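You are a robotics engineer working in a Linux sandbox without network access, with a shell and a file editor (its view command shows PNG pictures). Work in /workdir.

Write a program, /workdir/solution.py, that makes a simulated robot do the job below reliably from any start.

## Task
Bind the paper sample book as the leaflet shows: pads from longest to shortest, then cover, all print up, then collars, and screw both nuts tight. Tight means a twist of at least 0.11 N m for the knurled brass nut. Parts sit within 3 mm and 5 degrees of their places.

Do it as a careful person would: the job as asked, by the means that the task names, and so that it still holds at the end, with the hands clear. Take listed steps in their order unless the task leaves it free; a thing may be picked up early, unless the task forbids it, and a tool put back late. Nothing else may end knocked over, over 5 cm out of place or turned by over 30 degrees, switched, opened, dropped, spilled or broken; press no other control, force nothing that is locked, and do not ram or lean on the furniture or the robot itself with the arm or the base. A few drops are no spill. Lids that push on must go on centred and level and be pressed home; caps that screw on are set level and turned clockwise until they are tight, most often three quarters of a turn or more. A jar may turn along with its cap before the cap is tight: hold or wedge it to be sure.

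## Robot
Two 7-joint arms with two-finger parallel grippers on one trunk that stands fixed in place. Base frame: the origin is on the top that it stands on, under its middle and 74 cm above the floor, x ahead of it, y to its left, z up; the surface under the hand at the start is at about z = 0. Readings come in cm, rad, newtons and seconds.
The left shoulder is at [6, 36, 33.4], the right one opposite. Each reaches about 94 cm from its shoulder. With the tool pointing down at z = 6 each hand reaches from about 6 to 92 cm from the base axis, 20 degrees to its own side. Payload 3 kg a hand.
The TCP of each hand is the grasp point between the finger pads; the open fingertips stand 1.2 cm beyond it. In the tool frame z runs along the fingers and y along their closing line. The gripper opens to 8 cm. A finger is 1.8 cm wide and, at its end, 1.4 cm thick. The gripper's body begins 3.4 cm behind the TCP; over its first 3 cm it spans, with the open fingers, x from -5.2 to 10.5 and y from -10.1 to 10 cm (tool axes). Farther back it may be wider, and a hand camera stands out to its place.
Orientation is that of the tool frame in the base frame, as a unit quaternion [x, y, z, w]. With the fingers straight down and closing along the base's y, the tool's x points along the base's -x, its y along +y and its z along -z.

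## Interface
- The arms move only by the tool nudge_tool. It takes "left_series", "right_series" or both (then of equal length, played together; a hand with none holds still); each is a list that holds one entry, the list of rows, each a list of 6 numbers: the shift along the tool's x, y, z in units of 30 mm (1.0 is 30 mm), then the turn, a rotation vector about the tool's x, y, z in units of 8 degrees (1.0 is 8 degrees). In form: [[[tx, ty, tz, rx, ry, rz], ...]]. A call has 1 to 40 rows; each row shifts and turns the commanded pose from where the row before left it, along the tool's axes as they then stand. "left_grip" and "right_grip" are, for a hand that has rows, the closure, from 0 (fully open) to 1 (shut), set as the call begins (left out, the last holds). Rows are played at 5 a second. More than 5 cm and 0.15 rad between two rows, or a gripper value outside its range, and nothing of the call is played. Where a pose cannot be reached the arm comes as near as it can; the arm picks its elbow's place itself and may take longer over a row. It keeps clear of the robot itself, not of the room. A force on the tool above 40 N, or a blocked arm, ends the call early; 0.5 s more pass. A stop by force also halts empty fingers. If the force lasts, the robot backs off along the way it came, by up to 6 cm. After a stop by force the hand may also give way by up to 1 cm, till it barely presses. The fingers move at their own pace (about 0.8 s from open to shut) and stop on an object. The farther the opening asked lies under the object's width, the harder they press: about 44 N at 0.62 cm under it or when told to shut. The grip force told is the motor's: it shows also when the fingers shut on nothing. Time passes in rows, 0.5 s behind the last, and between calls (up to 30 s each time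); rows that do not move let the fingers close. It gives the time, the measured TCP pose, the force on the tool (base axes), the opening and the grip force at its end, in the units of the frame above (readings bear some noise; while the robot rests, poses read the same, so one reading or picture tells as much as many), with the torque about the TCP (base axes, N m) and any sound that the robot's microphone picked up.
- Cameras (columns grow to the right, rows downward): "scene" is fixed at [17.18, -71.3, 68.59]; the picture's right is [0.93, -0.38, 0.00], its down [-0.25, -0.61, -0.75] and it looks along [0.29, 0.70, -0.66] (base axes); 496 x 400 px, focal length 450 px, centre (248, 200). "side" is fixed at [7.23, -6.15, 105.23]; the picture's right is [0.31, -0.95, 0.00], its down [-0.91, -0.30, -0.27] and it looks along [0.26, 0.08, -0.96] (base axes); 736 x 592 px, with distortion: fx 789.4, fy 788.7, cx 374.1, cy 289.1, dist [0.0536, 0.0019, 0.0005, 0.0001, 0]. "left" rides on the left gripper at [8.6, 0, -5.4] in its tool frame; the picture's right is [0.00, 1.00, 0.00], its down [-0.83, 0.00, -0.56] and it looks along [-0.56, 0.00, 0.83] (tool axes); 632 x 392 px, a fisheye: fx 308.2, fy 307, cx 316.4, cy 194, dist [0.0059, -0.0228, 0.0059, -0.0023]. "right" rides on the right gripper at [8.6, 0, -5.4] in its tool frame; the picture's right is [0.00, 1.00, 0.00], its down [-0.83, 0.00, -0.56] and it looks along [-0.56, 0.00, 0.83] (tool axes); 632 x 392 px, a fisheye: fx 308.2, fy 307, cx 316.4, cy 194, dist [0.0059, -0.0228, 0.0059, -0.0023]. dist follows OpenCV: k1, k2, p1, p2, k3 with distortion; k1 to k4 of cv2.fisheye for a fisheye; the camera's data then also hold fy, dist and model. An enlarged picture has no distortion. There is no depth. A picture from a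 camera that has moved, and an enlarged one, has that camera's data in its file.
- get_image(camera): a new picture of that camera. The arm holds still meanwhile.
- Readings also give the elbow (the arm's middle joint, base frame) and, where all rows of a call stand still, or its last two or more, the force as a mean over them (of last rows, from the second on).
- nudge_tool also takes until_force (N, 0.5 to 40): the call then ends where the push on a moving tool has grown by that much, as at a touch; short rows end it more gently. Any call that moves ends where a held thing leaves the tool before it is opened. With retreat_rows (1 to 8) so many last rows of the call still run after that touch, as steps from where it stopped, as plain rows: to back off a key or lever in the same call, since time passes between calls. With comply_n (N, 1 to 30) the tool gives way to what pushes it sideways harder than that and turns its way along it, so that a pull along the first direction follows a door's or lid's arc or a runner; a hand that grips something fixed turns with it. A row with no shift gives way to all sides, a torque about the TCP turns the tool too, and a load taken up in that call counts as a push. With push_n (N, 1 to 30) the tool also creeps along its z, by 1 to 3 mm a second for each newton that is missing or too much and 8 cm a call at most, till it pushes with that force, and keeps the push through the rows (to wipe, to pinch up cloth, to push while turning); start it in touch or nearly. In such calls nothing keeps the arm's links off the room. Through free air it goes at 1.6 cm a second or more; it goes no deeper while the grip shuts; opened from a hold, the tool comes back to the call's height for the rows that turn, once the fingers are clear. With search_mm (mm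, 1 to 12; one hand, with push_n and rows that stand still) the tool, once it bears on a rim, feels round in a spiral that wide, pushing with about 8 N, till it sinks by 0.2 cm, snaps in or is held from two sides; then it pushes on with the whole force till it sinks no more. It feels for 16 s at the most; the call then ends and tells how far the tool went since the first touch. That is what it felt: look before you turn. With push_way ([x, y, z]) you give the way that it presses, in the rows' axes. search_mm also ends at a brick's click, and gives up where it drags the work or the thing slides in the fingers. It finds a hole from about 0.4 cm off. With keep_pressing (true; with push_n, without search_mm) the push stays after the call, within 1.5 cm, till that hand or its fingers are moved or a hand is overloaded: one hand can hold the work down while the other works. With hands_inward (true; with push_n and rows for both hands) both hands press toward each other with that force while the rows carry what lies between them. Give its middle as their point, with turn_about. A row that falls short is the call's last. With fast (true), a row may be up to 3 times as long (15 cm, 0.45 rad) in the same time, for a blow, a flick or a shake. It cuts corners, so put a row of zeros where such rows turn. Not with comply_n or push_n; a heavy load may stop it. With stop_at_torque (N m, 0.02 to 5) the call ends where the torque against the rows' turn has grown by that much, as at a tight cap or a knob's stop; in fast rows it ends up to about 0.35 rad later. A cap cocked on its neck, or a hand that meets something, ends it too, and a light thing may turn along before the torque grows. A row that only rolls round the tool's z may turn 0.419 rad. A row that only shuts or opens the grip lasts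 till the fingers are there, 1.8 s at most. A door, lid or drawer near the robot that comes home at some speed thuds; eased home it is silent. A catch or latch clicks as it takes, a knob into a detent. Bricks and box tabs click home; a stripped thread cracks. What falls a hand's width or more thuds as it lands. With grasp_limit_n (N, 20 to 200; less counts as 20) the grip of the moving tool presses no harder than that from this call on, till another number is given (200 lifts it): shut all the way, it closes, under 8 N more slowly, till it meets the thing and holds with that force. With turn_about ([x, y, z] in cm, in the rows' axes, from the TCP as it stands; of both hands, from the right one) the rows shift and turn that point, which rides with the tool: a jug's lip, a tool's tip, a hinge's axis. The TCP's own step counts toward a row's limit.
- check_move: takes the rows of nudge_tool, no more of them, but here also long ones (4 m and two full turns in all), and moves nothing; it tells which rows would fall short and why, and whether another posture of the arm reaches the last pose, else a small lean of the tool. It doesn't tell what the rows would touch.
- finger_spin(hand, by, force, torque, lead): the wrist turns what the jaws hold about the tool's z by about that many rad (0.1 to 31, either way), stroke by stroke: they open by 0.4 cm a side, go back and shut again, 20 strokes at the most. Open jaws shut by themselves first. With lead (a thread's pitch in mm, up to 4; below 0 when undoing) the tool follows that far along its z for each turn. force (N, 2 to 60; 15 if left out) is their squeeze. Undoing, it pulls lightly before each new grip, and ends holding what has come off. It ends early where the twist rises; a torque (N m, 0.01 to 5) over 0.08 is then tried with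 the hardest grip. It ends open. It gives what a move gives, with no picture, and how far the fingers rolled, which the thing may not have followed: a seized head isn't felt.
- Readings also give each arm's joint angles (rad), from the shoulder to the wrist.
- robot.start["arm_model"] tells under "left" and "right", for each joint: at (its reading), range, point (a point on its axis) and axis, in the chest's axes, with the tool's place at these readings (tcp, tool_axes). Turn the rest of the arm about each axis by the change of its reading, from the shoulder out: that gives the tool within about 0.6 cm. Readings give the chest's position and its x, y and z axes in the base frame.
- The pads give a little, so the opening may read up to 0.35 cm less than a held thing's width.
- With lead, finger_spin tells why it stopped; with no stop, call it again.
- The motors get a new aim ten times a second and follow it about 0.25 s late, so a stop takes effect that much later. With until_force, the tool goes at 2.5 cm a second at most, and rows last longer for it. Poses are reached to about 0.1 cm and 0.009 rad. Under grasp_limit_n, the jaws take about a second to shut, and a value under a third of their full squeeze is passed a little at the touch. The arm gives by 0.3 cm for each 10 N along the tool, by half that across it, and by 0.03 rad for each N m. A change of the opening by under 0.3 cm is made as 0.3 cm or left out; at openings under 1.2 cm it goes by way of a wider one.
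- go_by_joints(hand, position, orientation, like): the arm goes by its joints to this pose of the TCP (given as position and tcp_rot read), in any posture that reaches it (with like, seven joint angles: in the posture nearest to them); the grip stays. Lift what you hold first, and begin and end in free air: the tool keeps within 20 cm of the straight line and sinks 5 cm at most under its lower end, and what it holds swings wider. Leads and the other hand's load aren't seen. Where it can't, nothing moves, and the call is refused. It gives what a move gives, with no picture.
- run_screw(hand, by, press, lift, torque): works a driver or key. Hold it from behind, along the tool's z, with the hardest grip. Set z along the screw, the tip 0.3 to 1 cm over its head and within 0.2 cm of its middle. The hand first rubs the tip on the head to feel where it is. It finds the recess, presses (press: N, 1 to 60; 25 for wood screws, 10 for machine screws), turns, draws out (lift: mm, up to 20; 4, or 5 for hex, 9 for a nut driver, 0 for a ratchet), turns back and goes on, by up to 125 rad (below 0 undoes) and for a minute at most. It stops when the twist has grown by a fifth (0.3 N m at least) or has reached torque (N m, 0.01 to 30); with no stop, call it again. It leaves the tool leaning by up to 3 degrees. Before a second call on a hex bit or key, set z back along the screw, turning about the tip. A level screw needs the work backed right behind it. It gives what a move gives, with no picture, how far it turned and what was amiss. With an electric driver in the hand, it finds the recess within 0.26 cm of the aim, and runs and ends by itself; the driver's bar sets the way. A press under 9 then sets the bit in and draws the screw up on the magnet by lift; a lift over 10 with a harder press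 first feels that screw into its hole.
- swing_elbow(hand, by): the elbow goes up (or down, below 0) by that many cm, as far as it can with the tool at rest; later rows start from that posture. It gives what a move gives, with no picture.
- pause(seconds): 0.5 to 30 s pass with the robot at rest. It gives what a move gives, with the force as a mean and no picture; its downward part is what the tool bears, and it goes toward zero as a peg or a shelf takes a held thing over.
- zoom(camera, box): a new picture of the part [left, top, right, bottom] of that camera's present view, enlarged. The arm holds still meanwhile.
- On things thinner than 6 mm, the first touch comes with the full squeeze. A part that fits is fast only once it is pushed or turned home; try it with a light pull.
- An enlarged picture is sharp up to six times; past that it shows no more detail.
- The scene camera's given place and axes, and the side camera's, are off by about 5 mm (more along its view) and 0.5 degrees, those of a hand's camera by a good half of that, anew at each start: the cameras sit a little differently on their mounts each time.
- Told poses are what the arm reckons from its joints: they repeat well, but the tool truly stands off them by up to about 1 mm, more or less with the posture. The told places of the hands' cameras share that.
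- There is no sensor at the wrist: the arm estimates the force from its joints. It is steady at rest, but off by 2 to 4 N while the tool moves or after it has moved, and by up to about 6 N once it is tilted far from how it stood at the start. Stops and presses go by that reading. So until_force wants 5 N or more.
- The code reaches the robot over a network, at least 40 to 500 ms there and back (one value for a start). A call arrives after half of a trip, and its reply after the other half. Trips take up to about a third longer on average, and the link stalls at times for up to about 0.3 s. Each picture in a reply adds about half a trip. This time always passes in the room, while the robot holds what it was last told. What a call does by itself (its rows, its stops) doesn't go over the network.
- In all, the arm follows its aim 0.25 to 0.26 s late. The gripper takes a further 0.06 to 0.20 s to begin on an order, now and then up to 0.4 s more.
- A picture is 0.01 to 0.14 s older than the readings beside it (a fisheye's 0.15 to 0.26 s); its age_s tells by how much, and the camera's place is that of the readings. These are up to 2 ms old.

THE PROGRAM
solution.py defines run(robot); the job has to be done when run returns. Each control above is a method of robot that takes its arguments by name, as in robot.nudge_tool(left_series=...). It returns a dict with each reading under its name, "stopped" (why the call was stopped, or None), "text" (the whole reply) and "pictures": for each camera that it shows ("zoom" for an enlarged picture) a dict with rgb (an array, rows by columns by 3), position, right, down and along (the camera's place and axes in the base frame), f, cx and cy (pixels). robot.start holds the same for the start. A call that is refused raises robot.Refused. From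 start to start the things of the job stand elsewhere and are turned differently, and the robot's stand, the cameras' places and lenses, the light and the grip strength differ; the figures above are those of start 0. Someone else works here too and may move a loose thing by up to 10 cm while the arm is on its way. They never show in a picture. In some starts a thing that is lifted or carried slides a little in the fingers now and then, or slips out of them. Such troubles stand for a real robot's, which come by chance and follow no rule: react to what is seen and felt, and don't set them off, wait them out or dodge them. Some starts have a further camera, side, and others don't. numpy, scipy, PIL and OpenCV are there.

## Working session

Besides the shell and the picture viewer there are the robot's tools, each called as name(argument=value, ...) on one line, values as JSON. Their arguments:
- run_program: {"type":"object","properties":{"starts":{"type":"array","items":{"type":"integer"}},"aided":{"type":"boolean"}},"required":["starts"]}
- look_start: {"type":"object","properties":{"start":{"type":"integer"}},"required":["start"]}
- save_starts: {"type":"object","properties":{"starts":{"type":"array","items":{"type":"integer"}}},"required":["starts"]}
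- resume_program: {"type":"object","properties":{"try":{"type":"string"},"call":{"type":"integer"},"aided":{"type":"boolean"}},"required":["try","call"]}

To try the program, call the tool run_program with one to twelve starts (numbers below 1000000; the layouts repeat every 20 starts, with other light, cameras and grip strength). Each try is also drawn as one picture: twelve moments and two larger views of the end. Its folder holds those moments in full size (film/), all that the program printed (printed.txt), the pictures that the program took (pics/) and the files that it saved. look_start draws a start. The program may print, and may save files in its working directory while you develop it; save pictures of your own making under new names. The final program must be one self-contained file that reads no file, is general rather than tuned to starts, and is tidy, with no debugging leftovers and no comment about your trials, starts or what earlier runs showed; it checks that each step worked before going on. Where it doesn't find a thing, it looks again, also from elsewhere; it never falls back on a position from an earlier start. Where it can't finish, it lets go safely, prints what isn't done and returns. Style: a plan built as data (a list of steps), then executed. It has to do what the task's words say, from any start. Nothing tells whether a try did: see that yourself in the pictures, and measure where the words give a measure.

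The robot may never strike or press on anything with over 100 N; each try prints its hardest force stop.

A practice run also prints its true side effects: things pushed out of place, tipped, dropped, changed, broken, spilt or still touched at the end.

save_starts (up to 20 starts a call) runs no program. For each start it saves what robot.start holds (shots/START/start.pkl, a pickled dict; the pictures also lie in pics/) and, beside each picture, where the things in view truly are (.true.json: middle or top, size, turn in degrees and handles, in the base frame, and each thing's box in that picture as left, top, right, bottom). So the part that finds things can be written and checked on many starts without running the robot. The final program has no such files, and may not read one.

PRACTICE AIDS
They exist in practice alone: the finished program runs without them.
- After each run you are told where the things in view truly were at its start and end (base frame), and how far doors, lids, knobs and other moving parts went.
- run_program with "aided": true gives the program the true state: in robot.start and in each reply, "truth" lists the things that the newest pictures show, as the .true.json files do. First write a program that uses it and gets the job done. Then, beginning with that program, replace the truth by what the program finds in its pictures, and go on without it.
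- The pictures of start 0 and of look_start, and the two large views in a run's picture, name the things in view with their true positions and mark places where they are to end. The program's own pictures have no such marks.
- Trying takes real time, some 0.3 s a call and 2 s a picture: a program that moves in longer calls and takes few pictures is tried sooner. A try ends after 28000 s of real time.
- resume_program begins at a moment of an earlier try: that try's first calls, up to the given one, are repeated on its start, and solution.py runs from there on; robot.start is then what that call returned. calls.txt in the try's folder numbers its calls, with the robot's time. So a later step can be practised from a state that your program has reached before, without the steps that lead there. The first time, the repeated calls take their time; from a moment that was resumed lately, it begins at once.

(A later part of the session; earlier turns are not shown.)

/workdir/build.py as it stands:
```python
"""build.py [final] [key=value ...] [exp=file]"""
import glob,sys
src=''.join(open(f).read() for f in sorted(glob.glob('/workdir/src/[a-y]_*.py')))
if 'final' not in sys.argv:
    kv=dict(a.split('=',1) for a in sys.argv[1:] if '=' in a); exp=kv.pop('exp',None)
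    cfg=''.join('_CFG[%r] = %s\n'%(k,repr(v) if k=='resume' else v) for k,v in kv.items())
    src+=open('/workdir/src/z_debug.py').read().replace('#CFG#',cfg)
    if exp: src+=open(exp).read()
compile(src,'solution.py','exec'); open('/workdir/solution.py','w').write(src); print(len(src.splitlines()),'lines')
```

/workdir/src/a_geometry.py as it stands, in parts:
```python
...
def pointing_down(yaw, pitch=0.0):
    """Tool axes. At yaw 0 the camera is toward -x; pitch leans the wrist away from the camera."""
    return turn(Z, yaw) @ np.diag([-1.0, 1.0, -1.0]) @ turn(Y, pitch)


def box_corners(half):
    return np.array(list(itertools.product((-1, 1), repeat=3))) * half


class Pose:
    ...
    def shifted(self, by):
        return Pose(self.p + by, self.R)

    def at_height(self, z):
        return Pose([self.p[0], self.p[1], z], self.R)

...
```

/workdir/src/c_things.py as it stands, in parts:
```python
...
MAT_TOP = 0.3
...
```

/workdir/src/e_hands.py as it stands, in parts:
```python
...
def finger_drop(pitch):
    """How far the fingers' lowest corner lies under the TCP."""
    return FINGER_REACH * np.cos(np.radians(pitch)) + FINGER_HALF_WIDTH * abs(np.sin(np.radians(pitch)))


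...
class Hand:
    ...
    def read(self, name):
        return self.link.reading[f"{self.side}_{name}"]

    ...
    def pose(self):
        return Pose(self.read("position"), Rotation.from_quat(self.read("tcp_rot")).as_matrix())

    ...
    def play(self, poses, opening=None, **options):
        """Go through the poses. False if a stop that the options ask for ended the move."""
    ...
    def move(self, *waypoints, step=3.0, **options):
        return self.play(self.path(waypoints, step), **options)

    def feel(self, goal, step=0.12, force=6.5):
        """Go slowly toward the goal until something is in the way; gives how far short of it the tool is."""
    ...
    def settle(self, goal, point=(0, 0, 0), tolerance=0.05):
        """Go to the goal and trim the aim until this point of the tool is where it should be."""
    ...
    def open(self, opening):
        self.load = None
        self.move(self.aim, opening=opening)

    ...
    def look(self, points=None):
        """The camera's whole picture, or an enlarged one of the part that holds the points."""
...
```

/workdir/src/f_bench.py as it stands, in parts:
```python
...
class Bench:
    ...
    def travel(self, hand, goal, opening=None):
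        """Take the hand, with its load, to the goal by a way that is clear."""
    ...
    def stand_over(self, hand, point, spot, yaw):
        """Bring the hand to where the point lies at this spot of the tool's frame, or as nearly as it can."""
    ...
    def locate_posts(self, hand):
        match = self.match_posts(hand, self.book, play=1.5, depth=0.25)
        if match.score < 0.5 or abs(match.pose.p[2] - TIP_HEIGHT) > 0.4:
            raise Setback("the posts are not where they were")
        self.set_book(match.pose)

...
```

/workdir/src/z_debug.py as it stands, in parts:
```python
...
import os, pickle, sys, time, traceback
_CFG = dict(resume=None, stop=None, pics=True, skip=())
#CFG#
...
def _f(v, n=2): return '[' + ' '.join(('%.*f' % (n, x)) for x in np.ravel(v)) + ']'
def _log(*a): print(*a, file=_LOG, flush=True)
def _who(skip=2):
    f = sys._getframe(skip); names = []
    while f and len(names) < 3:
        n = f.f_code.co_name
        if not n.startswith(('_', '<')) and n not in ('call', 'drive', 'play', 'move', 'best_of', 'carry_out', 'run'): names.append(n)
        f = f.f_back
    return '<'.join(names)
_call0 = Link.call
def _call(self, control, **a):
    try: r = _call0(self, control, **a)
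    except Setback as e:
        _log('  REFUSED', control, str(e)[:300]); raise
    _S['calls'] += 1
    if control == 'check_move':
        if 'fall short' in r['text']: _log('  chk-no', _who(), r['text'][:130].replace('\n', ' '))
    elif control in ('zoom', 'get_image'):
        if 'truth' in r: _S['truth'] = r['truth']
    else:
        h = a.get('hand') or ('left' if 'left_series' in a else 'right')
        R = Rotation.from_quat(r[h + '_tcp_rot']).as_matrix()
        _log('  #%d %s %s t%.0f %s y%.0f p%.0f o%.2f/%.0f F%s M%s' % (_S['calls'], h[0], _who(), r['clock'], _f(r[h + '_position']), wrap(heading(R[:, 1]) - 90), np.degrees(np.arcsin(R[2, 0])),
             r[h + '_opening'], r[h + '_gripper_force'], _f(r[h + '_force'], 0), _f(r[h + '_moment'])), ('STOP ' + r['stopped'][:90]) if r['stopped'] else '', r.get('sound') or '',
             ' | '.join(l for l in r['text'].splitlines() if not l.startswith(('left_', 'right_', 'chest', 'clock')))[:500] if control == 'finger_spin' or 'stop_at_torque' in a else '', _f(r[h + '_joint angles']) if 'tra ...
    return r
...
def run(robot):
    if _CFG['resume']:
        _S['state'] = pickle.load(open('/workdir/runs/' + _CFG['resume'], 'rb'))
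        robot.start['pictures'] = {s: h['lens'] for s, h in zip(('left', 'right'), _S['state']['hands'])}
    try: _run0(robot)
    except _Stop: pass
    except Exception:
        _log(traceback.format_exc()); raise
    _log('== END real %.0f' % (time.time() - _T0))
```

View /workdir/runs/027_start0/film.png

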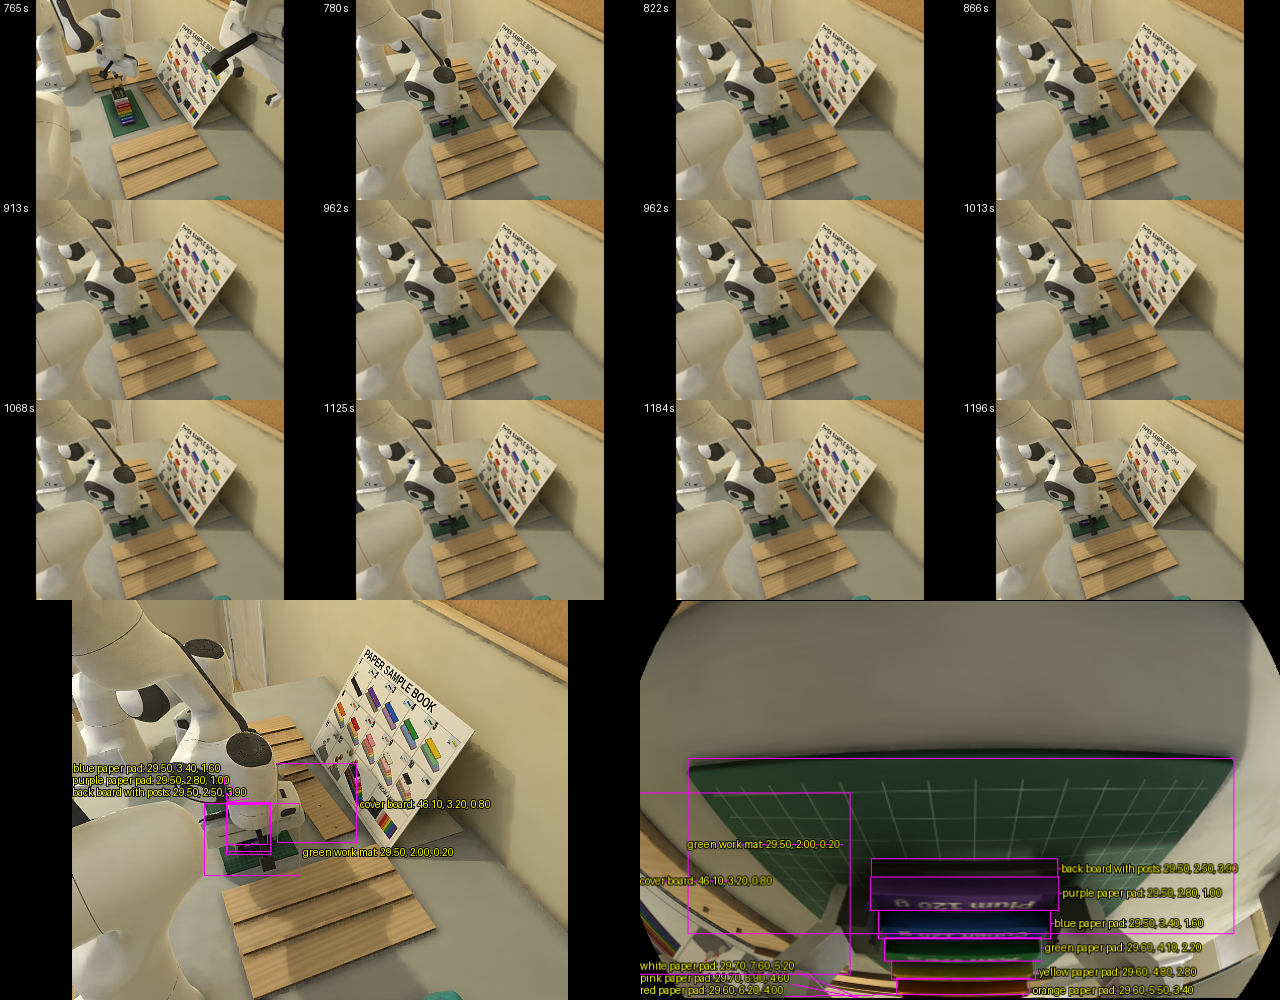

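resume_program(try="027_start0", call=1035, aided=true)

```text
start 0: the program ran to its end; ended at 1851 s after 657 calls; force stops 0; side effects: book back is still touched; pad purple is still touched; pad blue is still touched; picture: runs/028_start0/film.png
truly, at the start (base frame, cm): back board with posts middle [29.5, 2.0, 3.9], turned -90.0 degrees; purple paper pad middle [32.2, 30.5, 1.9], turned -90.0 degrees; blue paper pad middle [40.8, -26.5, 1.9], turned -90.0 degrees; green paper pad middle [23.6, -26.5, 1.9], turned -90.0 degrees; yellow paper pad middle [49.4, 30.5, 1.9], turned -90.0 degrees; orange paper pad middle [49.4, -26.5, 1.9], turned -90.0 degrees; red paper pad middle [23.6, 30.5, 1.9], turned -90.0 degrees; pink paper pad middle [40.8, 30.5, 1.9], turned -90.0 degrees; white paper pad middle [32.2, -26.5, 1.9], turned -90.0 degrees; front cover middle [45.5, 11.7, 1.8], turned -86.0 degrees; steel collar middle [46.7, -6.5, 1.2], turned -113.0 degrees; steel collar middle [39.5, -5.0, 0.4], turned 124.0 degrees; knurled brass nut middle [49.3, -2.6, 1.5], turned -127.0 degrees; knurled brass nut middle [49.9, 1.1, 1.5], turned 22.0 degrees; sample book leaflet middle [62.6, 2.0, 13.3], turned -90.0 degrees; left pad board middle [36.5, 30.5, 0.8], turned -90.0 degrees
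truly, at the end (base frame, cm): back board with posts middle [29.5, 2.5, 3.9], turned -91.0 degrees; purple paper pad middle [29.5, 2.8, 1.0], turned -91.0 degrees; blue paper pad middle [29.5, 3.4, 1.6], turned -91.0 degrees; green paper pad middle [29.5, 4.1, 2.2], turned -91.0 degrees; yellow paper pad middle [29.6, 4.8, 2.8], turned -91.0 degrees; orange paper pad middle [29.6, 5.5, 3.4], turned -91.0 degrees; red paper pad middle [29.6, 6.2, 4.0], turned -91.0 degrees; pink paper pad middle [29.6, 6.9, 4.6], turned -91.0 degrees; white paper pad middle [29.6, 7.6, 5.2], turned -91.0 degrees; front cover middle [29.6, 8.3, 5.6], turned -91.0 degrees; steel collar middle [27.9, 11.3, 6.1], turned -108.0 degrees; steel collar middle [31.4, 11.2, 6.2], turned 69.0 degrees; knurled brass nut middle [27.9, 11.4, 7.3], turned -125.0 degrees; knurled brass nut middle [31.5, 11.3, 7.8], turned 61.0 degrees; green work mat middle [29.5, 2.0, 0.2], turned -90.0 degrees; cover board middle [46.1, 3.2, 0.8], turned -86.0 degrees
```

```bash
cd /workdir && cat > st.py <<'EOF'
import re,sys,glob
L=open(glob.glob('runs/%s*/log.txt'%sys.argv[1])[0]).read().splitlines()
for i,l in enumerate(L):
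    if l.startswith('STROKE'):
        t=L[i+1]; m=re.findall(r"\('knurled ', '\[([^\]]*)\]', ([-\d.]+)\)",t)
        print(l[7:], m)
EOF
grep -E "CLAMP|no reach" runs/028_start0/log.txt; grep chk-no runs/028_start0/log.txt | head -3;  python3 st.py 028; grep -E "STOP|crack|click" runs/028_start0/log.txt | cut -c1-200 | head
```

```text
  chk-no reaches left hand would fall short: row 6 (row 6: the arm would meet the other arm; short by 0.0 cm and 0.07 rad; no clear posture reaches
  chk-no reaches left hand would fall short: row 6, 7 (row 6: the arm would meet the other arm; short by 0.0 cm and 0.07 rad; another posture of th
  chk-no reaches left hand would fall short: row 6, 7, 8 (row 6: the arm would meet the other arm; short by 0.0 cm and 0.07 rad; another posture of
  chk-no reaches left hand would fall short: row 6, 7, 8, 9 (row 6: the arm would meet the other arm; short by 0.0 cm and 0.07 rad; another posture
  chk-no reaches left hand would fall short: row 6, 7, 8, 9, 10, 11 (row 6: the arm would meet the other arm; short by 0.0 cm and 0.07 rad; another
CLAMP -15 -18.2 [(20, True), (10, True), (0, False), (-10, False), (-20, False), (-30, False), (-50, False)]
CLAMP2 -15 -18.2 [(20, True), (10, True), (0, True), (-10, True), (-20, True), (-30, True), (-50, True)]
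CLAMP -25 -17.2 [(20, True), (10, True), (0, True), (-10, True), (-20, True), (-30, True), (-50, True)]
CLAMP2 -25 -17.2 [(20, True), (10, True), (0, True), (-10, True), (-20, True), (-30, True), (-50, True)]
CLAMP -25 -18.2 [(20, True), (10, True), (0, True), (-10, True), (-20, True), (-30, True), (-50, True)]
CLAMP2 -25 -18.2 [(20, True), (10, True), (0, True), (-10, True), (-20, True), (-30, True), (-50, True)]
CLAMP -20 -18.2 [(20, True), (10, True), (0, True), (-10, True), (-20, True), (-30, True), (-50, True)]
CLAMP2 -20 -18.2 [(20, True), (10, True), (0, True), (-10, True), (-20, True), (-30, True), (-50, True)]
CLAMP -25 -17.7 [(20, True), (10, True), (0, True), (-10, True), (-20, True), (-30, True), (-50, True)]
CLAMP2 -25 -17.7 [(20, True), (10, True), (0, True), (-10, True), (-20, True), (-30, True), (-50, True)]
  chk-no reaches left hand would fall short: row 6 (row 6: the arm would meet the other arm; short by 0.0 cm and 0.07 rad; no clear posture reaches
  chk-no reaches left hand would fall short: row 6, 7 (row 6: the arm would meet the other arm; short by 0.0 cm and 0.07 rad; another posture of th
  chk-no reaches left hand would fall short: row 6, 7, 8 (row 6: the arm would meet the other arm; short by 0.0 cm and 0.07 rad; another posture of
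0 twist -0.070 sd 0.009 0.005 z 7.41 calls 34 [('27.90 11.40 7.40', '-96.0'), ('31.50 11.30 7.80', '61.0')]
1 twist -0.070 sd 0.019 0.005 z 7.41 calls 41 [('27.90 11.40 7.40', '-126.0'), ('31.50 11.30 7.80', '61.0')]
2 twist 0.010 sd 0.008 0.000 z 7.40 calls 48 [('27.90 11.40 7.40', '-156.0'), ('31.50 11.30 7.80', '61.0')]
3 twist 0.000 sd 0.016 0.000 z 7.39 calls 55 [('27.90 11.40 7.40', '173.0'), ('31.50 11.30 7.80', '61.0')]
4 twist -0.010 sd 0.008 0.000 z 7.39 calls 62 [('27.90 11.40 7.40', '143.0'), ('31.50 11.30 7.80', '61.0')]
5 twist 0.007 sd 0.014 0.005 z 7.38 calls 69 [('27.90 11.40 7.40', '114.0'), ('31.50 11.30 7.80', '61.0')]
6 twist -0.020 sd 0.016 0.000 z 7.37 calls 82 [('27.90 11.40 7.40', '87.0'), ('31.50 11.30 7.80', '61.0')]
7 twist 0.010 sd 0.016 0.000 z 7.37 calls 89 [('27.90 11.40 7.40', '56.0'), ('31.50 11.30 7.80', '61.0')]
8 twist 0.050 sd 0.017 0.005 z 7.36 calls 98 [('27.90 11.40 7.40', '24.0'), ('31.50 11.30 7.80', '61.0')]
9 twist 0.013 sd 0.017 0.005 z 7.35 calls 105 [('27.90 11.40 7.40', '-6.0'), ('31.50 11.30 7.80', '61.0')]
10 twist 0.007 sd 0.017 0.005 z 7.35 calls 118 [('27.90 11.40 7.40', '-36.0'), ('31.50 11.30 7.80', '61.0')]
11 twist -0.017 sd 0.014 0.005 z 7.34 calls 125 [('27.90 11.40 7.40', '-64.0'), ('31.50 11.30 7.80', '61.0')]
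12 twist -0.013 sd 0.009 0.000 z 7.33 calls 132 [('27.90 11.40 7.40', '-93.0'), ('31.50 11.30 7.80', '61.0')]
13 twist -0.003 sd 0.014 0.005 z 7.33 calls 139 [('27.90 11.40 7.30', '-124.0'), ('31.50 11.30 7.80', '61.0')]
14 twist 0.013 sd 0.019 0.000 z 7.32 calls 150 [('27.90 11.40 7.30', '-156.0'), ('31.50 11.30 7.80', '61.0')]
15 twist -0.050 sd 0.014 0.000 z 7.31 calls 157 [('27.90 11.40 7.30', '174.0'), ('31.50 11.30 7.80', '61.0')]
16 twist -0.007 sd 0.019 0.000 z 7.31 calls 165 [('27.90 11.40 7.30', '145.0'), ('31.50 11.30 7.80', '61.0')]
17 twist 0.017 sd 0.005 0.005 z 7.30 calls 172 [('27.90 11.40 7.30', '116.0'), ('31.50 11.30 7.80', '61.0')]
18 twist -0.013 sd 0.014 0.005 z 7.29 calls 179 [('27.90 11.40 7.30', '88.0'), ('31.50 11.30 7.80', '61.0')]
19 twist 0.033 sd 0.022 0.005 z 7.29 calls 186 [('27.90 11.40 7.30', '56.0'), ('31.50 11.30 7.80', '61.0')]
20 twist -0.017 sd 0.008 0.005 z 7.28 calls 193 [('27.90 11.40 7.30', '26.0'), ('31.50 11.30 7.80', '61.0')]
21 twist 0.023 sd 0.025 0.000 z 7.27 calls 201 [('27.90 11.40 7.30', '-4.0'), ('31.50 11.30 7.80', '61.0')]
22 twist 0.150 sd 0.022 0.000 z 7.27 calls 208 [('27.90 11.40 7.30', '-19.0'), ('31.50 11.30 7.80', '61.0')]
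23 twist 0.070 sd 0.008 0.000 z 7.26 calls 215 [('27.90 11.40 7.30', '-50.0'), ('31.50 11.30 7.80', '61.0')]
24 twist -0.030 sd 0.008 0.000 z 7.25 calls 227 [('27.90 11.40 7.30', '-54.0'), ('31.50 11.30 7.80', '61.0')]
25 twist 0.033 sd 0.008 0.005 z 7.25 calls 234 [('27.90 11.40 7.30', '-75.0'), ('31.50 11.30 7.80', '61.0')]
26 twist 0.003 sd 0.039 0.000 z 7.24 calls 243 [('27.90 11.40 7.30', '-89.0'), ('31.50 11.30 7.80', '61.0')]
27 twist -0.010 sd 0.019 0.005 z 7.23 calls 250 [('27.90 11.40 7.30', '-90.0'), ('31.50 11.30 7.80', '61.0')]
28 twist 0.073 sd 0.025 0.005 z 7.23 calls 257 [('27.90 11.40 7.30', '-108.0'), ('31.50 11.30 7.80', '61.0')]
29 twist -0.117 sd 0.036 0.005 z 7.22 calls 264 [('27.90 11.40 7.30', '-125.0'), ('31.50 11.30 7.80', '61.0')]
```

```bash
cd /workdir && awk '/STROKE 20/{f=1} f' runs/028_start0/log.txt | grep -v -E "TRUTH|settle" | cut -c1-150; sed -n 1,3p runs/028_start0/calls.txt; tail -1 runs/028_start0/calls.txt; grep -n zoom runs/028_start0/calls.txt | tail -12
```

```text
STROKE 20 twist -0.017 sd 0.008 0.005 z 7.28 calls 193
  #901 l  t1660 [27.93 11.34 8.13] y47 p-0 o2.54/0 F[-1 1 0] M[0.00 -0.06 0.07]    
  #904 l close t1663 [27.93 11.36 8.12] y47 p-0 o1.76/17 F[-3 2 1] M[0.01 -0.03 0.03]    
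  #905 l  t1665 [27.97 11.33 8.11] y17 p-0 o1.76/17 F[-1 2 -2] M[-0.24 -0.14 0.04]    
  #906 l open t1673 [27.97 11.33 8.11] y17 p-0 o2.54/0 F[-2 2 -2] M[-0.19 -0.14 0.04]    
STROKE 21 twist 0.023 sd 0.025 0.000 z 7.27 calls 201
  #908 l  t1681 [27.94 11.34 8.12] y47 p-0 o2.54/0 F[-1 2 -2] M[-0.13 -0.18 0.04]    
  #910 l close t1683 [27.93 11.34 8.11] y47 p-0 o1.76/16 F[-2 2 -2] M[-0.09 -0.16 0.01]    
  #911 l  t1685 [27.95 11.33 8.11] y17 p-0 o1.68/19 F[-0 1 0] M[-0.10 0.08 0.12]    
  #912 l open t1693 [27.95 11.33 8.11] y17 p-0 o2.50/0 F[-1 2 -0] M[-0.18 -0.06 -0.02]    
STROKE 22 twist 0.150 sd 0.022 0.000 z 7.27 calls 208
  #914 l  t1701 [27.93 11.33 8.13] y47 p-0 o2.50/0 F[-1 1 -1] M[-0.04 -0.07 0.06]    
  #916 l close t1703 [27.92 11.34 8.11] y47 p-0 o1.72/16 F[-1 1 -2] M[-0.03 -0.09 0.07]    
  #917 l  t1705 [27.93 11.33 8.10] y17 p-0 o1.72/17 F[-2 1 -0] M[0.03 -0.21 0.15]    
  #918 l open t1712 [27.93 11.33 8.10] y17 p-0 o2.50/0 F[-2 1 -1] M[0.02 -0.17 0.12]    
STROKE 23 twist 0.070 sd 0.008 0.000 z 7.26 calls 215
  #920 l  t1721 [27.91 11.33 8.12] y47 p-0 o2.50/0 F[-0 1 1] M[-0.14 -0.03 -0.04]    
  #927 l close t1728 [27.98 11.38 8.11] y47 p-0 o1.72/17 F[-1 2 -0] M[-0.17 -0.08 0.10]    
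  #928 l  t1730 [28.05 11.33 8.10] y17 p-0 o1.68/20 F[-3 0 0] M[0.06 -0.10 0.12]    
  #929 l open t1738 [28.04 11.33 8.10] y17 p-0 o2.50/0 F[-2 1 -1] M[0.03 -0.13 0.10]    
STROKE 24 twist -0.030 sd 0.008 0.000 z 7.25 calls 227
  #931 l  t1747 [27.97 11.38 8.15] y47 p-0 o2.50/0 F[-1 1 -1] M[-0.11 -0.18 0.03]    
  #933 l close t1749 [27.97 11.39 8.13] y47 p-0 o1.72/17 F[-2 2 0] M[-0.20 -0.17 0.10]    
  #934 l  t1751 [28.01 11.34 8.09] y17 p-0 o1.76/18 F[0 1 -1] M[-0.26 0.02 0.08]    
  #935 l open t1759 [28.01 11.34 8.09] y17 p-0 o2.54/0 F[0 2 -1] M[-0.23 0.01 0.04]    
STROKE 25 twist 0.033 sd 0.008 0.005 z 7.25 calls 234
  #937 l  t1767 [27.94 11.36 8.07] y47 p-0 o2.54/0 F[-1 2 -1] M[-0.07 -0.15 0.12]    
  #941 l close t1771 [27.96 11.38 8.10] y47 p-0 o1.76/17 F[-0 2 0] M[-0.20 0.06 0.05]    
  #942 l  t1773 [28.03 11.35 8.11] y17 p-0 o1.68/20 F[-0 2 -1] M[-0.16 -0.21 -0.01]    
  #943 l open t1781 [28.03 11.36 8.10] y17 p-0 o2.50/0 F[0 1 0] M[-0.10 0.01 0.03]    
STROKE 26 twist 0.003 sd 0.039 0.000 z 7.24 calls 243
  #945 l  t1789 [28.01 11.34 8.13] y47 p0 o2.50/0 F[-0 1 -0] M[-0.13 0.04 0.06]    
  #947 l close t1792 [27.96 11.37 8.11] y47 p0 o1.72/17 F[-0 2 -1] M[-0.22 -0.10 -0.02]    
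  #948 l  t1794 [27.99 11.35 8.10] y17 p-0 o1.68/21 F[-3 1 2] M[-0.07 -0.07 0.10]    
  #949 l open t1801 [27.99 11.35 8.10] y17 p-0 o2.46/0 F[-0 1 -1] M[-0.05 -0.14 0.03]    
STROKE 27 twist -0.010 sd 0.019 0.005 z 7.23 calls 250
  #951 l  t1810 [27.95 11.34 8.07] y47 p-0 o2.46/0 F[-2 1 -0] M[-0.01 -0.08 -0.08]    
  #953 l close t1812 [27.94 11.37 8.05] y47 p-0 o1.72/22 F[-2 2 -1] M[-0.13 -0.02 -0.03]    
  #954 l  t1814 [28.04 11.35 8.04] y18 p-0 o1.76/21 F[0 2 -1] M[-0.08 -0.18 0.06]    
  #955 l open t1822 [28.04 11.34 8.04] y17 p-0 o2.46/0 F[0 -0 -0] M[0.04 -0.12 0.01]    
STROKE 28 twist 0.073 sd 0.025 0.005 z 7.23 calls 257
  #957 l  t1830 [27.95 11.37 8.07] y47 p-0 o2.46/0 F[-1 1 -1] M[-0.03 -0.19 0.01]    
  #959 l close t1833 [27.95 11.37 8.06] y47 p-0 o1.76/16 F[-1 2 -1] M[-0.08 -0.22 0.02]    
  #960 l  t1835 [27.99 11.35 8.06] y17 p-0 o1.68/20 F[-0 2 -1] M[-0.21 -0.03 0.08]    
  #961 l open t1842 [27.98 11.34 8.05] y17 p-0 o2.50/0 F[-0 3 -0] M[-0.27 -0.02 0.06]    
STROKE 29 twist -0.117 sd 0.036 0.005 z 7.22 calls 264
  #963 l  t1851 [27.98 11.33 8.08] y48 p-0 o2.50/0 F[-1 2 -1] M[-0.11 -0.10 0.10]    
== END real 9599
1 0.8 s nudge_tool
2 1.8 s nudge_tool
3 1.9 s check_move
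1692 1850.8 s nudge_tool
1485:1485 1618.7 s zoom
1503:1503 1638.5 s zoom
1521:1521 1658.4 s zoom
1540:1540 1679.4 s zoom
1558:1558 1699.3 s zoom
1576:1576 1719.1 s zoom
1599:1599 1745.0 s zoom
1617:1617 1765.3 s zoom
1637:1637 1787.4 s zoom
1655:1655 1807.9 s zoom
1673:1673 1828.9 s zoom
1691:1691 1849.1 s zoom
```

```bash
cd /workdir; tail -1 runs/026*/log.txt; tail -1 runs/027*/log.txt; ls -la --time-style=full-iso runs/02[5-8]*/log.txt runs/02[5-8]*/solution.py; uptime; ls -la --time-style=full-iso runs/028_start0/pics | awk '{print $7,$9}' | grep png | head -40
```

```text
== END real 2766
-rw-r--r-- 1 agent agent 60871 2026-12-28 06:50:43.515415390 +0000 runs/025_start0/log.txt
-rw-r--r-- 1 agent agent 76438 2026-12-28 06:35:31.227843849 +0000 runs/025_start0/solution.py
-rw-r--r-- 1 agent agent  3557 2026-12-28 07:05:19.127992524 +0000 runs/026_start0/log.txt
-rw-r--r-- 1 agent agent 78246 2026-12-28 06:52:48.508943449 +0000 runs/026_start0/solution.py
-rw-r--r-- 1 agent agent 46314 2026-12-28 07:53:27.557632458 +0000 runs/027_start0/log.txt
-rw-r--r-- 1 agent agent 78435 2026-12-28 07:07:21.200955647 +0000 runs/027_start0/solution.py
-rw-r--r-- 1 agent agent 24721 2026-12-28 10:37:16.535988721 +0000 runs/028_start0/log.txt
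-rw-r--r-- 1 agent agent 78787 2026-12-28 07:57:16.550963147 +0000 runs/028_start0/solution.py
 10:41:36 up  6:25,  0 users,  load average: 0.00, 0.00, 0.00
00:00:00.000000000 1182_scene.png
00:00:00.000000000 1183_zoom.png
00:00:00.000000000 1200_zoom.png
00:00:00.000000000 1218_zoom.png
00:00:00.000000000 1236_zoom.png
00:00:00.000000000 1255_zoom.png
00:00:00.000000000 1273_zoom.png
00:00:00.000000000 1291_zoom.png
00:00:00.000000000 1316_zoom.png
00:00:00.000000000 1334_zoom.png
00:00:00.000000000 1354_zoom.png
00:00:00.000000000 1373_zoom.png
00:00:00.000000000 1397_zoom.png
00:00:00.000000000 1415_zoom.png
00:00:00.000000000 1433_zoom.png
00:00:00.000000000 1452_zoom.png
00:00:00.000000000 1474_zoom.png
00:00:00.000000000 1492_zoom.png
00:00:00.000000000 1512_zoom.png
00:00:00.000000000 1530_zoom.png
00:00:00.000000000 1548_zoom.png
00:00:00.000000000 1566_zoom.png
00:00:00.000000000 1584_zoom.png
00:00:00.000000000 1604_zoom.png
00:00:00.000000000 1622_zoom.png
00:00:00.000000000 1640_zoom.png
00:00:00.000000000 1663_zoom.png
00:00:00.000000000 1682_zoom.png
00:00:00.000000000 1702_zoom.png
00:00:00.000000000 1720_zoom.png
00:00:00.000000000 1738_zoom.png
00:00:00.000000000 1757_zoom.png
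```

```bash
cd /workdir
for d in runs/*/; do echo "$d $(stat -c %y $d/solution.py | cut -c12-19) $(stat -c %y $d/calls.txt | cut -c12-19) $(tail -1 $d/calls.txt)"; done; ls -la --time-style=full-iso runs/028_start0 runs/028_start0/dbg | head -30; nproc; ps aux --sort=-%cpu | head -8
```

```text
runs/002_start0/ 04:21:49 00:00:00 33 25.8 s zoom
runs/003_start19/ 04:25:06 00:00:00 92 79.4 s get_image
runs/003_start6/ 04:25:06 00:00:00 92 88.8 s get_image
runs/004_start0/ 04:29:47 00:00:00 137 54.5 s check_move
runs/005_start22/ 04:36:41 00:00:00 50 36.0 s zoom
runs/005_start23/ 04:36:40 00:00:00 50 35.6 s zoom
runs/005_start30/ 04:36:40 00:00:00 50 42.2 s zoom
runs/005_start32/ 04:35:56 00:00:00 50 39.7 s zoom
runs/005_start34/ 04:35:56 00:00:00 50 44.7 s zoom
runs/005_start37/ 04:35:55 00:00:00 50 40.9 s zoom
runs/005_start38/ 04:36:39 00:00:00 50 46.5 s zoom
runs/005_start39/ 04:35:57 00:00:00 50 51.7 s zoom
runs/006_start0/ 04:42:29 00:00:00 214 271.7 s nudge_tool
runs/007_start0/ 04:49:28 00:00:00 38 59.4 s nudge_tool
runs/008_start0/ 04:51:34 00:00:00 59 69.8 s zoom
runs/009_start0/ 04:53:25 00:00:00 69 110.4 s zoom
runs/010_start0/ 04:55:29 00:00:00 78 113.8 s zoom
runs/011_start0/ 04:57:16 00:00:00 59 96.8 s zoom
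runs/012_start0/ 04:59:04 00:00:00 100 209.7 s nudge_tool
runs/013_start0/ 05:03:36 00:00:00 18 30.7 s nudge_tool
runs/014_start0/ 05:04:44 00:00:00 37 31.7 s zoom
runs/015_start0/ 05:06:00 00:00:00 95 211.8 s nudge_tool
runs/016_start0/ 05:11:27 00:00:00 13 92.5 s nudge_tool
runs/017_start0/ 05:13:04 00:00:00 149 243.5 s nudge_tool
runs/018_start0/ 05:18:44 00:00:00 267 384.1 s get_image
runs/019_start0/ 05:27:08 00:00:00 308 436.3 s get_image
runs/020_start0/ 05:37:42 00:00:00 83 77.0 s nudge_tool
runs/021_start0/ 05:39:36 00:00:00 44 130.3 s nudge_tool
runs/022_start0/ 05:44:07 00:00:00 234 37.6 s check_move
runs/023_start0/ 06:24:26 00:00:00 7 7.2 s get_image
runs/024_start0/ 06:29:55 00:00:00 108 164.0 s get_image
runs/025_start0/ 06:35:31 00:00:00 671 771.0 s go_by_joints
runs/026_start0/ 06:52:48 00:00:00 686 790.0 s zoom
runs/027_start0/ 07:07:21 00:00:00 1035 1195.9 s nudge_tool
runs/028_start0/ 07:57:16 00:00:00 1692 1850.8 s nudge_tool
runs/028_start0:
total 1412
drwxr-xr-x  5 agent agent    4096 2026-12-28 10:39:44.647994968 +0000 .
drwxr-xr-x 37 agent agent    4096 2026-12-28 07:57:16.543583809 +0000 ..
-rw-r--r--  1 agent agent   36826 1970-01-01 00:00:00.000000000 +0000 calls.txt
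drwxr-xr-x  2 agent agent    4096 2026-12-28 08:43:37.619701110 +0000 dbg
drwxr-xr-x  2 agent agent    4096 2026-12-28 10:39:44.575994965 +0000 film
-rw-r--r--  1 agent agent 1273839 1970-01-01 00:00:00.000000000 +0000 film.png
-rw-r--r--  1 agent agent   24721 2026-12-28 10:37:16.535988721 +0000 log.txt
drwxr-xr-x  2 agent agent    4096 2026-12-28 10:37:03.638522041 +0000 pics
-rw-r--r--  1 agent agent       0 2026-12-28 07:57:16.842603495 +0000 printed.txt
-rw-r--r--  1 agent agent   78787 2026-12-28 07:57:16.550963147 +0000 solution.py

runs/028_start0/dbg:
total 256
drwxr-xr-x 2 agent agent   4096 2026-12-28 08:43:37.619701110 +0000 .
drwxr-xr-x 5 agent agent   4096 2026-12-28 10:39:44.647994968 +0000 ..
-rw-r--r-- 1 agent agent 133480 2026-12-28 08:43:37.623084373 +0000 001.pkl
-rw-r--r-- 1 agent agent 117087 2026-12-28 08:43:37.618004629 +0000 001_match_posts.jpg
2
USER       PID %CPU %MEM    VSZ   RSS TTY      STAT START   TIME COMMAND
agent     4733  4.0  0.0   5716  3056 ?        S    10:41   0:00 bash /dev/fd/3
root         1  0.2  0.3  65500 13456 ?        S<Ll 04:15   1:06 /process_api --firecracker-init --addr 0.0.0.0:2024 --max-ws-buffer-size 32768 --block-local-connections --log-vsock-port 5002 --control-vsock-port 5001 --listen-vsock-port 2024 --tcp-readiness-only --auth-required
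root      4559  0.1  0.0      0     0 ?        I    10:37   0:00 [kdamond.0]
root        15  0.0  0.0      0     0 ?        I    04:15   0:02 [rcu_preempt]
root      4401  0.0  0.0      0     0 ?        I    07:53   0:00 [kworker/0:0-events]
```

```bash
cd /workdir && ls -la --time-style=full-iso runs/027_start0/dbg runs/026_start0/dbg | cut -c30-; grep -n -i -B1 -A3 "spin" runs/021_start0/calls.txt | head -40; ls runs/021_start0; grep -i -E "spin|roll" runs/021_start0/printed.txt runs/021_start0/log.txt 2>/dev/null | cut -c1-700 | head; stat -c '%y %n' runs/021_start0/* | cut -c12-19,36-
```

```text
96 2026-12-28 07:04:21.172414251 +0000 .
96 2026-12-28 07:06:52.943456279 +0000 ..
20 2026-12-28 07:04:07.595792850 +0000 001.pkl
67 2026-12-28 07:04:07.592224567 +0000 001_match_posts.jpg
22 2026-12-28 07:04:21.175733153 +0000 002.pkl
18 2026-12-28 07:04:21.172414251 +0000 002_match_posts.jpg



96 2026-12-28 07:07:39.879458258 +0000 .
96 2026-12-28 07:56:03.691580736 +0000 ..
76 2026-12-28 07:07:25.927592718 +0000 001.pkl
23 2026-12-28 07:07:25.924501075 +0000 001_match_posts.jpg
94 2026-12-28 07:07:39.881639878 +0000 002.pkl
44 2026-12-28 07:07:39.878687386 +0000 002_match_posts.jpg
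23-23 26.0 s get_image
24:24 45.0 s finger_spin
25-25 45.1 s get_image
26-26 45.2 s zoom
27-27 45.3 s get_image
28-28 45.4 s get_image
29:29 72.7 s finger_spin
30-30 72.7 s get_image
31-31 72.8 s zoom
32-32 73.0 s get_image
33-33 73.1 s get_image
34:34 100.6 s finger_spin
35-35 100.7 s get_image
36-36 100.8 s zoom
37-37 100.9 s get_image
38-38 101.0 s get_image
39:39 128.8 s finger_spin
40-40 128.9 s get_image
41-41 129.0 s zoom
42-42 129.1 s get_image
calls.txt
film
film.png
log.txt
p001_leftnut.pkl
p002_zoomleftnut.pkl
p003_leftnover.pkl
p004_zoomleftnover.pkl
p005_leftnon.pkl
p006_zoomleftnon.pkl
p007_leftspin0.pkl
p008_zoomleftspin0.pkl
p009_leftspin1.pkl
p010_zoomleftspin1.pkl
p011_leftspin2.pkl
p012_zoomleftspin2.pkl
p013_leftspin3.pkl
p014_zoomleftspin3.pkl
pics
printed.txt
solution.py
runs/021_start0/log.txt:clock: 45.0 | left_position: [27.72, 10.78, 8.63] | left_tcp_rot: [1.0, -0.01, -0.001, 0.0] | left_force: [-0.3, 0.6, -1.7] | left_mean force: [-0.27, 0.53, -1.6] | left_moment: [-0.13, 0.07, 0.04] | left_opening: 2.85 | left_gripper_force: 0.0 | left_joint angles: [0.449, -0.005, 0.414, 2.927, 0.012, 0.22, -2.309] | fingers rolled: 6.301 | strokes: 3
runs/021_start0/log.txt:clock: 72.7 | left_position: [27.76, 10.78, 8.58] | left_tcp_rot: [1.0, -0.018, -0.002, 0.002] | left_force: [0.2, -0.5, -0.1] | left_mean force: [0.16, -0.49, -0.02] | left_moment: [0.05, 0.0, 0.1] | left_opening: 2.85 | left_gripper_force: 0.0 | left_joint angles: [0.44, -0.002, 0.422, 2.927, 0.024, 0.216, -2.34] | fingers rolled: 6.301 | strokes: 3
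runs/021_start0/log.txt:clock: 100.6 | left_position: [27.78, 10.73, 8.52] | left_tcp_rot: [1.0, -0.029, -0.003, 0.0] | left_force: [-0.7, 2.3, -1.6] | left_mean force: [-0.62, 2.32, -1.58] | left_moment: [-0.26, -0.08, -0.05] | left_opening: 2.85 | left_gripper_force: 0.2 | left_joint angles: [0.424, 0.003, 0.435, 2.922, 0.017, 0.222, -2.358] | fingers rolled: 6.301 | strokes: 3
runs/021_start0/log.txt:clock: 128.8 | left_position: [27.72, 10.78, 8.42] | left_tcp_rot: [0.999, -0.037, -0.003, -0.001] | left_force: [0.4, 0.8, -0.3] | left_mean force: [0.38, 0.77, -0.19] | left_moment: [-0.1, 0.0, 0.03] | left_opening: 2.85 | left_gripper_force: 0.0 | left_joint angles: [0.407, 0.005, 0.452, 2.923, 0.005, 0.22, -2.36] | fingers rolled: 6.301 | strokes: 3
00:00:00 runs/021_start0/calls.txt
05:41:49 runs/021_start0/film
00:00:00 runs/021_start0/film.png
05:41:39 runs/021_start0/log.txt
05:39:45 runs/021_start0/p001_leftnut.pkl
05:39:46 runs/021_start0/p002_zoomleftnut.pkl
05:39:52 runs/021_start0/p003_leftnover.pkl
05:39:53 runs/021_start0/p004_zoomleftnover.pkl
05:39:58 runs/021_start0/p005_leftnon.pkl
05:39:58 runs/021_start0/p006_zoomleftnon.pkl
05:40:18 runs/021_start0/p007_leftspin0.pkl
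05:40:19 runs/021_start0/p008_zoomleftspin0.pkl
05:40:44 runs/021_start0/p009_leftspin1.pkl
05:40:45 runs/021_start0/p010_zoomleftspin1.pkl
05:41:11 runs/021_start0/p011_leftspin2.pkl
05:41:12 runs/021_start0/p012_zoomleftspin2.pkl
05:41:37 runs/021_start0/p013_leftspin3.pkl
05:41:38 runs/021_start0/p014_zoomleftspin3.pkl
05:41:38 runs/021_start0/pics
05:39:36 runs/021_start0/printed.txt
05:39:36 runs/021_start0/solution.py
```

```bash
cd /workdir && python3 - <<'EOF'
s=open('src/z_debug.py').read()
s=s.replace("""_log('  #%d %s %s t%.0f %s y%.0f""","""_log('  #%d %s %s t%.1f r%.0f %s y%.0f""").replace("""_who(), r['clock'], _f(r[h + '_position'])""","""_who(), r['clock'], time.time() - _S.setdefault('t1', time.time()), _f(r[h + '_position'])""")
s=s.replace("""def _call(self, control, **a):
""","""def _call(self, control, **a):
    if time.time() - _S.get('t1', time.time()) > _CFG['limit']: raise _Stop
""").replace("skip=())","skip=(), limit=7200)")
s=s.replace("""    _log('== END real %.0f' % (time.time() - _T0))""","""    _log('== END real %.0f' % (time.time() - _S.get('t1', _T0)))""")
open('src/z_debug.py','w').write(s)
EOF
cat > exp/e3.py <<'EOF'

def _mz(h): return h.read('moment')[2]
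def _truth(tag):
    _log('   TRUTH', tag, [(t['name'][:8], _f(t['centre']), t['yaw']) for t in _S['truth'] if 'nut' in t['name'] or 'back' in t['name']])
def _experiment(b):
    L, Rh = b.left, b.right
    b.stand_over(L, b.book.p, (2, 0, 4), 0)
    b.locate_posts(L)
    nut = b.nuts[0]
    z = 7.8
    def at(yaw, z):
        R = pointing_down(b.book.yaw - 90 + yaw)
        return Pose(nut.pose.at_height(z).p - R @ (0.1, 0, 0.85), R)
    L.move(at(50, z).shifted(2.5 * Z), opening=2.3)
    L.settle(at(50, z))
    off = L.aim.p - at(50, z).p
    def stroke(k, z):
        L.play([at(y, z - 0.08 * (50 - y) / 360).shifted(off) for y in np.linspace(50, -50, 13)], opening=1.5, grasp_limit_n=200)
        m2 = _mz(L); z -= 0.08 * 100 / 360
        L.play([at(y, z).shifted(off) for y in np.linspace(-50, 50, 13)], opening=2.3)
        if k % 3 == 2:
            L.look(nut.pose.p + box_corners((1.5, 1.5, 1)))
            _log('STROKE', k, 'Mz %.2f z %.2f' % (m2, z)); _truth('')
        return z
    def quick(k, z):
        p = at(0, z).p + off
        L.play([Pose(p, at(y, z).R) for y in np.linspace(50, -50, 6)], opening=1.5)
        m2 = _mz(L); z -= 0.08 * 100 / 360
        L.play([Pose(p, at(-50, z).R)] + [Pose(p, at(y, z).R) for y in np.linspace(-50, 50, 6)[1:]], opening=2.3)
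        L.play([Pose(at(0, z).p + off, at(50, z).R)])
        if k % 3 == 2:
            L.look(nut.pose.p + box_corners((1.5, 1.5, 1)))
            _log('STROKE', k, 'Mz %.2f z %.2f' % (m2, z)); _truth('')
        return z
    for k in range(3): z = stroke(k, z)
    for k in range(3, 6): z = quick(k, z)
    tool = Pose(b.book @ (-17.6, 0, 0), pointing_down(b.book.yaw, -25)).at_height(MAT_TOP + 0.25 + finger_drop(-25))
    b.travel(Rh, tool.shifted(5 * Z), opening=8)
    Rh.settle(tool.shifted(1.6 * Z), tolerance=0.1)
    _log('short', Rh.feel(Rh.aim.shifted(-1.6 * Z)))
    Rh.open(6.4)
    for k in range(6, 9): z = quick(k, z)
EOF
python3 build.py resume=025_start0/state14.pkl exp=exp/e3.py limit=500
```

```text
1611 lines
```

resume_program(try="025_start0", call=666, aided=true)

```text
start 0: the program ran to its end; ended at 836 s after 42 calls; force stops 0; side effects: none; picture: runs/029_start0/film.png
truly, at the start (base frame, cm): back board with posts middle [29.5, 2.0, 3.9], turned -90.0 degrees; purple paper pad middle [32.2, 30.5, 1.9], turned -90.0 degrees; blue paper pad middle [40.8, -26.5, 1.9], turned -90.0 degrees; green paper pad middle [23.6, -26.5, 1.9], turned -90.0 degrees; yellow paper pad middle [49.4, 30.5, 1.9], turned -90.0 degrees; orange paper pad middle [49.4, -26.5, 1.9], turned -90.0 degrees; red paper pad middle [23.6, 30.5, 1.9], turned -90.0 degrees; pink paper pad middle [40.8, 30.5, 1.9], turned -90.0 degrees; white paper pad middle [32.2, -26.5, 1.9], turned -90.0 degrees; front cover middle [45.5, 11.7, 1.8], turned -86.0 degrees; steel collar middle [46.7, -6.5, 1.2], turned -113.0 degrees; steel collar middle [39.5, -5.0, 0.4], turned 124.0 degrees; knurled brass nut middle [49.3, -2.6, 1.5], turned -127.0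 degrees; knurled brass nut middle [49.9, 1.1, 1.5], turned 22.0 degrees; sample book leaflet middle [62.6, 2.0, 13.3], turned -90.0 degrees; left pad board middle [36.5, 30.5, 0.8], turned -90.0 degrees
truly, at the end (base frame, cm): back board with posts middle [29.6, 2.5, 3.9], turned -91.0 degrees; purple paper pad middle [29.6, 2.8, 1.0], turned -91.0 degrees; blue paper pad middle [29.6, 3.5, 1.6], turned -91.0 degrees; green paper pad middle [29.7, 4.1, 2.2], turned -91.0 degrees; yellow paper pad middle [29.7, 4.8, 2.8], turned -91.0 degrees; orange paper pad middle [29.7, 5.6, 3.4], turned -91.0 degrees; red paper pad middle [29.7, 6.3, 4.0], turned -91.0 degrees; pink paper pad middle [29.8, 6.9, 4.6], turned -91.0 degrees; white paper pad middle [29.8, 7.6, 5.2], turned -91.0 degrees; front cover middle [29.8, 8.4, 5.6], turned -91.0 degrees; steel collar middle [28.1, 11.4, 6.2], turned -107.0 degrees; steel collar middle [31.6, 11.3, 6.2], turned 70.0 degrees; knurled brass nut middle [28.0, 11.4, 7.6], turned 127.0 degrees; knurled brass nut middle [31.6, 11.3, 7.8], turned 61.0 degrees; green work mat middle [29.5, 2.0, 0.2], turned -90.0 degrees; cover board middle [46.1, 3.2, 0.8], turned -86.0 degrees
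```

```bash
cd /workdir; cut -c1-170 runs/029_start0/log.txt
```

```text
  #669 l travel<stand_over t767.2 r-0 [31.81 11.13 11.45] y-0 p0 o2.61/0 F[-0 1 -1] M[0.03 -0.14 -0.01]    [0.60 -0.06 0.18 2.85 0.04 0.35 0.73]
  fit001 match_posts<locate_posts s0.89 [29.78 11.24 7.56] y88.4 T0.0 0.1s 
  #671 l  t769.4 r2 [28.00 11.38 11.14] y48 p-0 o2.30/0 F[0 2 -2] M[-0.03 -0.09 -0.11]    
  #672 l settle t770.6 r3 [28.02 11.32 8.65] y48 p0 o2.30/0 F[0 2 0] M[-0.20 -0.07 0.05]    
  #673 l settle t771.6 r3 [28.01 11.33 8.65] y48 p0 o2.30/0 F[1 2 0] M[-0.19 -0.07 0.05]    
  #674 l settle t772.6 r4 [28.06 11.45 8.64] y48 p0 o2.30/0 F[0 1 0] M[-0.08 -0.13 0.10]    
  #675 l settle t773.6 r5 [28.04 11.36 8.64] y48 p0 o2.30/0 F[-0 3 -1] M[-0.22 -0.20 0.01]    
  #676 l stroke t776.9 r23 [28.04 11.21 8.61] y-52 p0 o1.68/20 F[-2 2 -0] M[-0.15 -0.25 -0.02]    
  #677 l stroke t780.4 r27 [28.07 11.32 8.57] y48 p0 o2.26/0 F[-0 1 0] M[-0.05 -0.15 0.11]    
  #678 l stroke t784.0 r45 [28.06 11.23 8.56] y-52 p0 o1.72/16 F[0 1 -1] M[0.03 -0.17 0.03]    
  #679 l stroke t787.6 r49 [28.09 11.34 8.62] y48 p-0 o2.30/0 F[0 2 -2] M[-0.11 0.04 -0.07]    
  #680 l stroke t791.3 r66 [28.03 11.23 8.60] y-52 p0 o1.76/17 F[2 2 -0] M[-0.05 0.13 0.08]    
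  #681 l stroke t794.7 r70 [28.06 11.32 8.58] y49 p0 o2.34/0 F[-0 1 -1] M[0.09 -0.04 0.09]    
STROKE 2 Mz 0.08 z 7.73
   TRUTH  [('back boa', '[29.60 2.50 3.90]', -91.0), ('knurled ', '[27.90 11.40 7.70]', -3.0), ('knurled ', '[31.50 11.30 7.80]', 61.0)]
  #683 l quick t797.0 r79 [28.06 11.25 8.54] y-52 p0 o1.76/16 F[-2 1 -0] M[-0.16 0.03 -0.01]    
  #684 l quick t799.0 r82 [28.07 11.30 8.57] y49 p0 o2.34/0 F[-0 3 -2] M[-0.19 -0.14 0.09]    
  #685 l quick t799.8 r82 [28.08 11.29 8.57] y48 p0 o2.34/0 F[0 1 0] M[0.03 -0.04 -0.01]    
  #686 l quick t801.9 r91 [28.07 11.26 8.54] y-52 p0 o1.68/21 F[-1 0 -0] M[-0.03 -0.08 0.09]    
  #687 l quick t803.9 r93 [28.09 11.30 8.52] y49 p0 o2.26/0 F[0 2 -2] M[-0.13 0.09 -0.08]    
  #688 l quick t804.7 r94 [28.08 11.28 8.53] y48 p0 o2.26/0 F[-0 2 -2] M[-0.09 0.02 -0.05]    
  #689 l quick t806.7 r102 [28.07 11.28 8.50] y-52 p0 o1.72/17 F[-1 1 -0] M[0.06 -0.22 0.01]    
  #690 l quick t808.7 r105 [28.09 11.28 8.58] y49 p-0 o2.30/0 F[-1 1 -1] M[-0.06 -0.20 0.05]    
  #691 l quick t809.5 r105 [28.10 11.29 8.53] y48 p0 o2.30/0 F[0 2 -0] M[-0.23 -0.05 0.02]    
STROKE 5 Mz 0.01 z 7.67
   TRUTH  [('back boa', '[29.60 2.50 3.90]', -91.0), ('knurled ', '[28.00 11.30 7.60]', 63.0), ('knurled ', '[31.60 11.20 7.80]', 61.0)]
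  #694 r travel t814.0 r109 [29.28 -6.38 6.95] y88 p-25 o8.00/0 F[-2 -2 -1] M[0.19 -0.20 -0.21]    [0.48 0.21 0.50 2.65 1.98 0.15 -2.54]
  #695 r settle t815.4 r109 [29.31 -6.42 3.55] y88 p-25 o8.00/0 F[1 -1 -2] M[0.27 0.06 0.14]    
  #696 r settle t816.3 r110 [29.23 -6.38 3.69] y88 p-25 o8.00/0 F[-1 -2 -3] M[0.30 -0.03 0.02]    
  #697 r feel t819.7 r111 [29.28 -6.40 2.08] y88 p-25 o8.00/0 F[-2 -0 -2] M[0.02 -0.09 0.00]    
short 0.0
  #698 r open t820.7 r112 [29.28 -6.40 2.08] y88 p-25 o6.40/0 F[-2 -0 -2] M[0.01 -0.09 -0.02]    
  #699 l quick t822.7 r120 [28.08 11.28 8.51] y-52 p0 o1.76/16 F[1 1 0] M[0.02 0.12 0.00]    
  #700 l quick t824.7 r124 [28.07 11.29 8.56] y48 p-0 o2.34/0 F[0 3 -0] M[-0.17 -0.03 0.05]    
  #701 l quick t825.5 r124 [28.05 11.31 8.46] y48 p-0 o2.34/0 F[0 1 -1] M[-0.10 -0.05 0.03]    
  #702 l quick t827.7 r133 [28.07 11.27 8.43] y-52 p0 o1.76/17 F[-2 1 1] M[-0.11 -0.02 0.05]    
  #703 l quick t829.7 r135 [28.08 11.31 8.52] y49 p-0 o2.34/0 F[0 1 -1] M[-0.02 -0.07 -0.04]    
  #704 l quick t830.5 r136 [28.09 11.30 8.51] y48 p0 o2.34/0 F[0 1 -0] M[-0.01 -0.06 -0.03]    
  #705 l quick t832.7 r146 [28.09 11.29 8.41] y-52 p0 o1.68/17 F[-3 2 -0] M[-0.23 -0.27 0.13]    
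  #706 l quick t834.7 r149 [28.09 11.32 8.43] y49 p-0 o2.26/0 F[0 2 -2] M[-0.13 -0.02 0.07]    
  #707 l quick t835.5 r150 [28.09 11.31 8.41] y48 p-0 o2.26/0 F[0 2 -1] M[-0.10 -0.07 0.02]    
STROKE 8 Mz 0.13 z 7.60
   TRUTH  [('back boa', '[29.60 2.50 3.90]', -91.0), ('knurled ', '[28.00 11.40 7.60]', 127.0), ('knurled ', '[31.60 11.30 7.80]', 61.0)]
== END real 150
```

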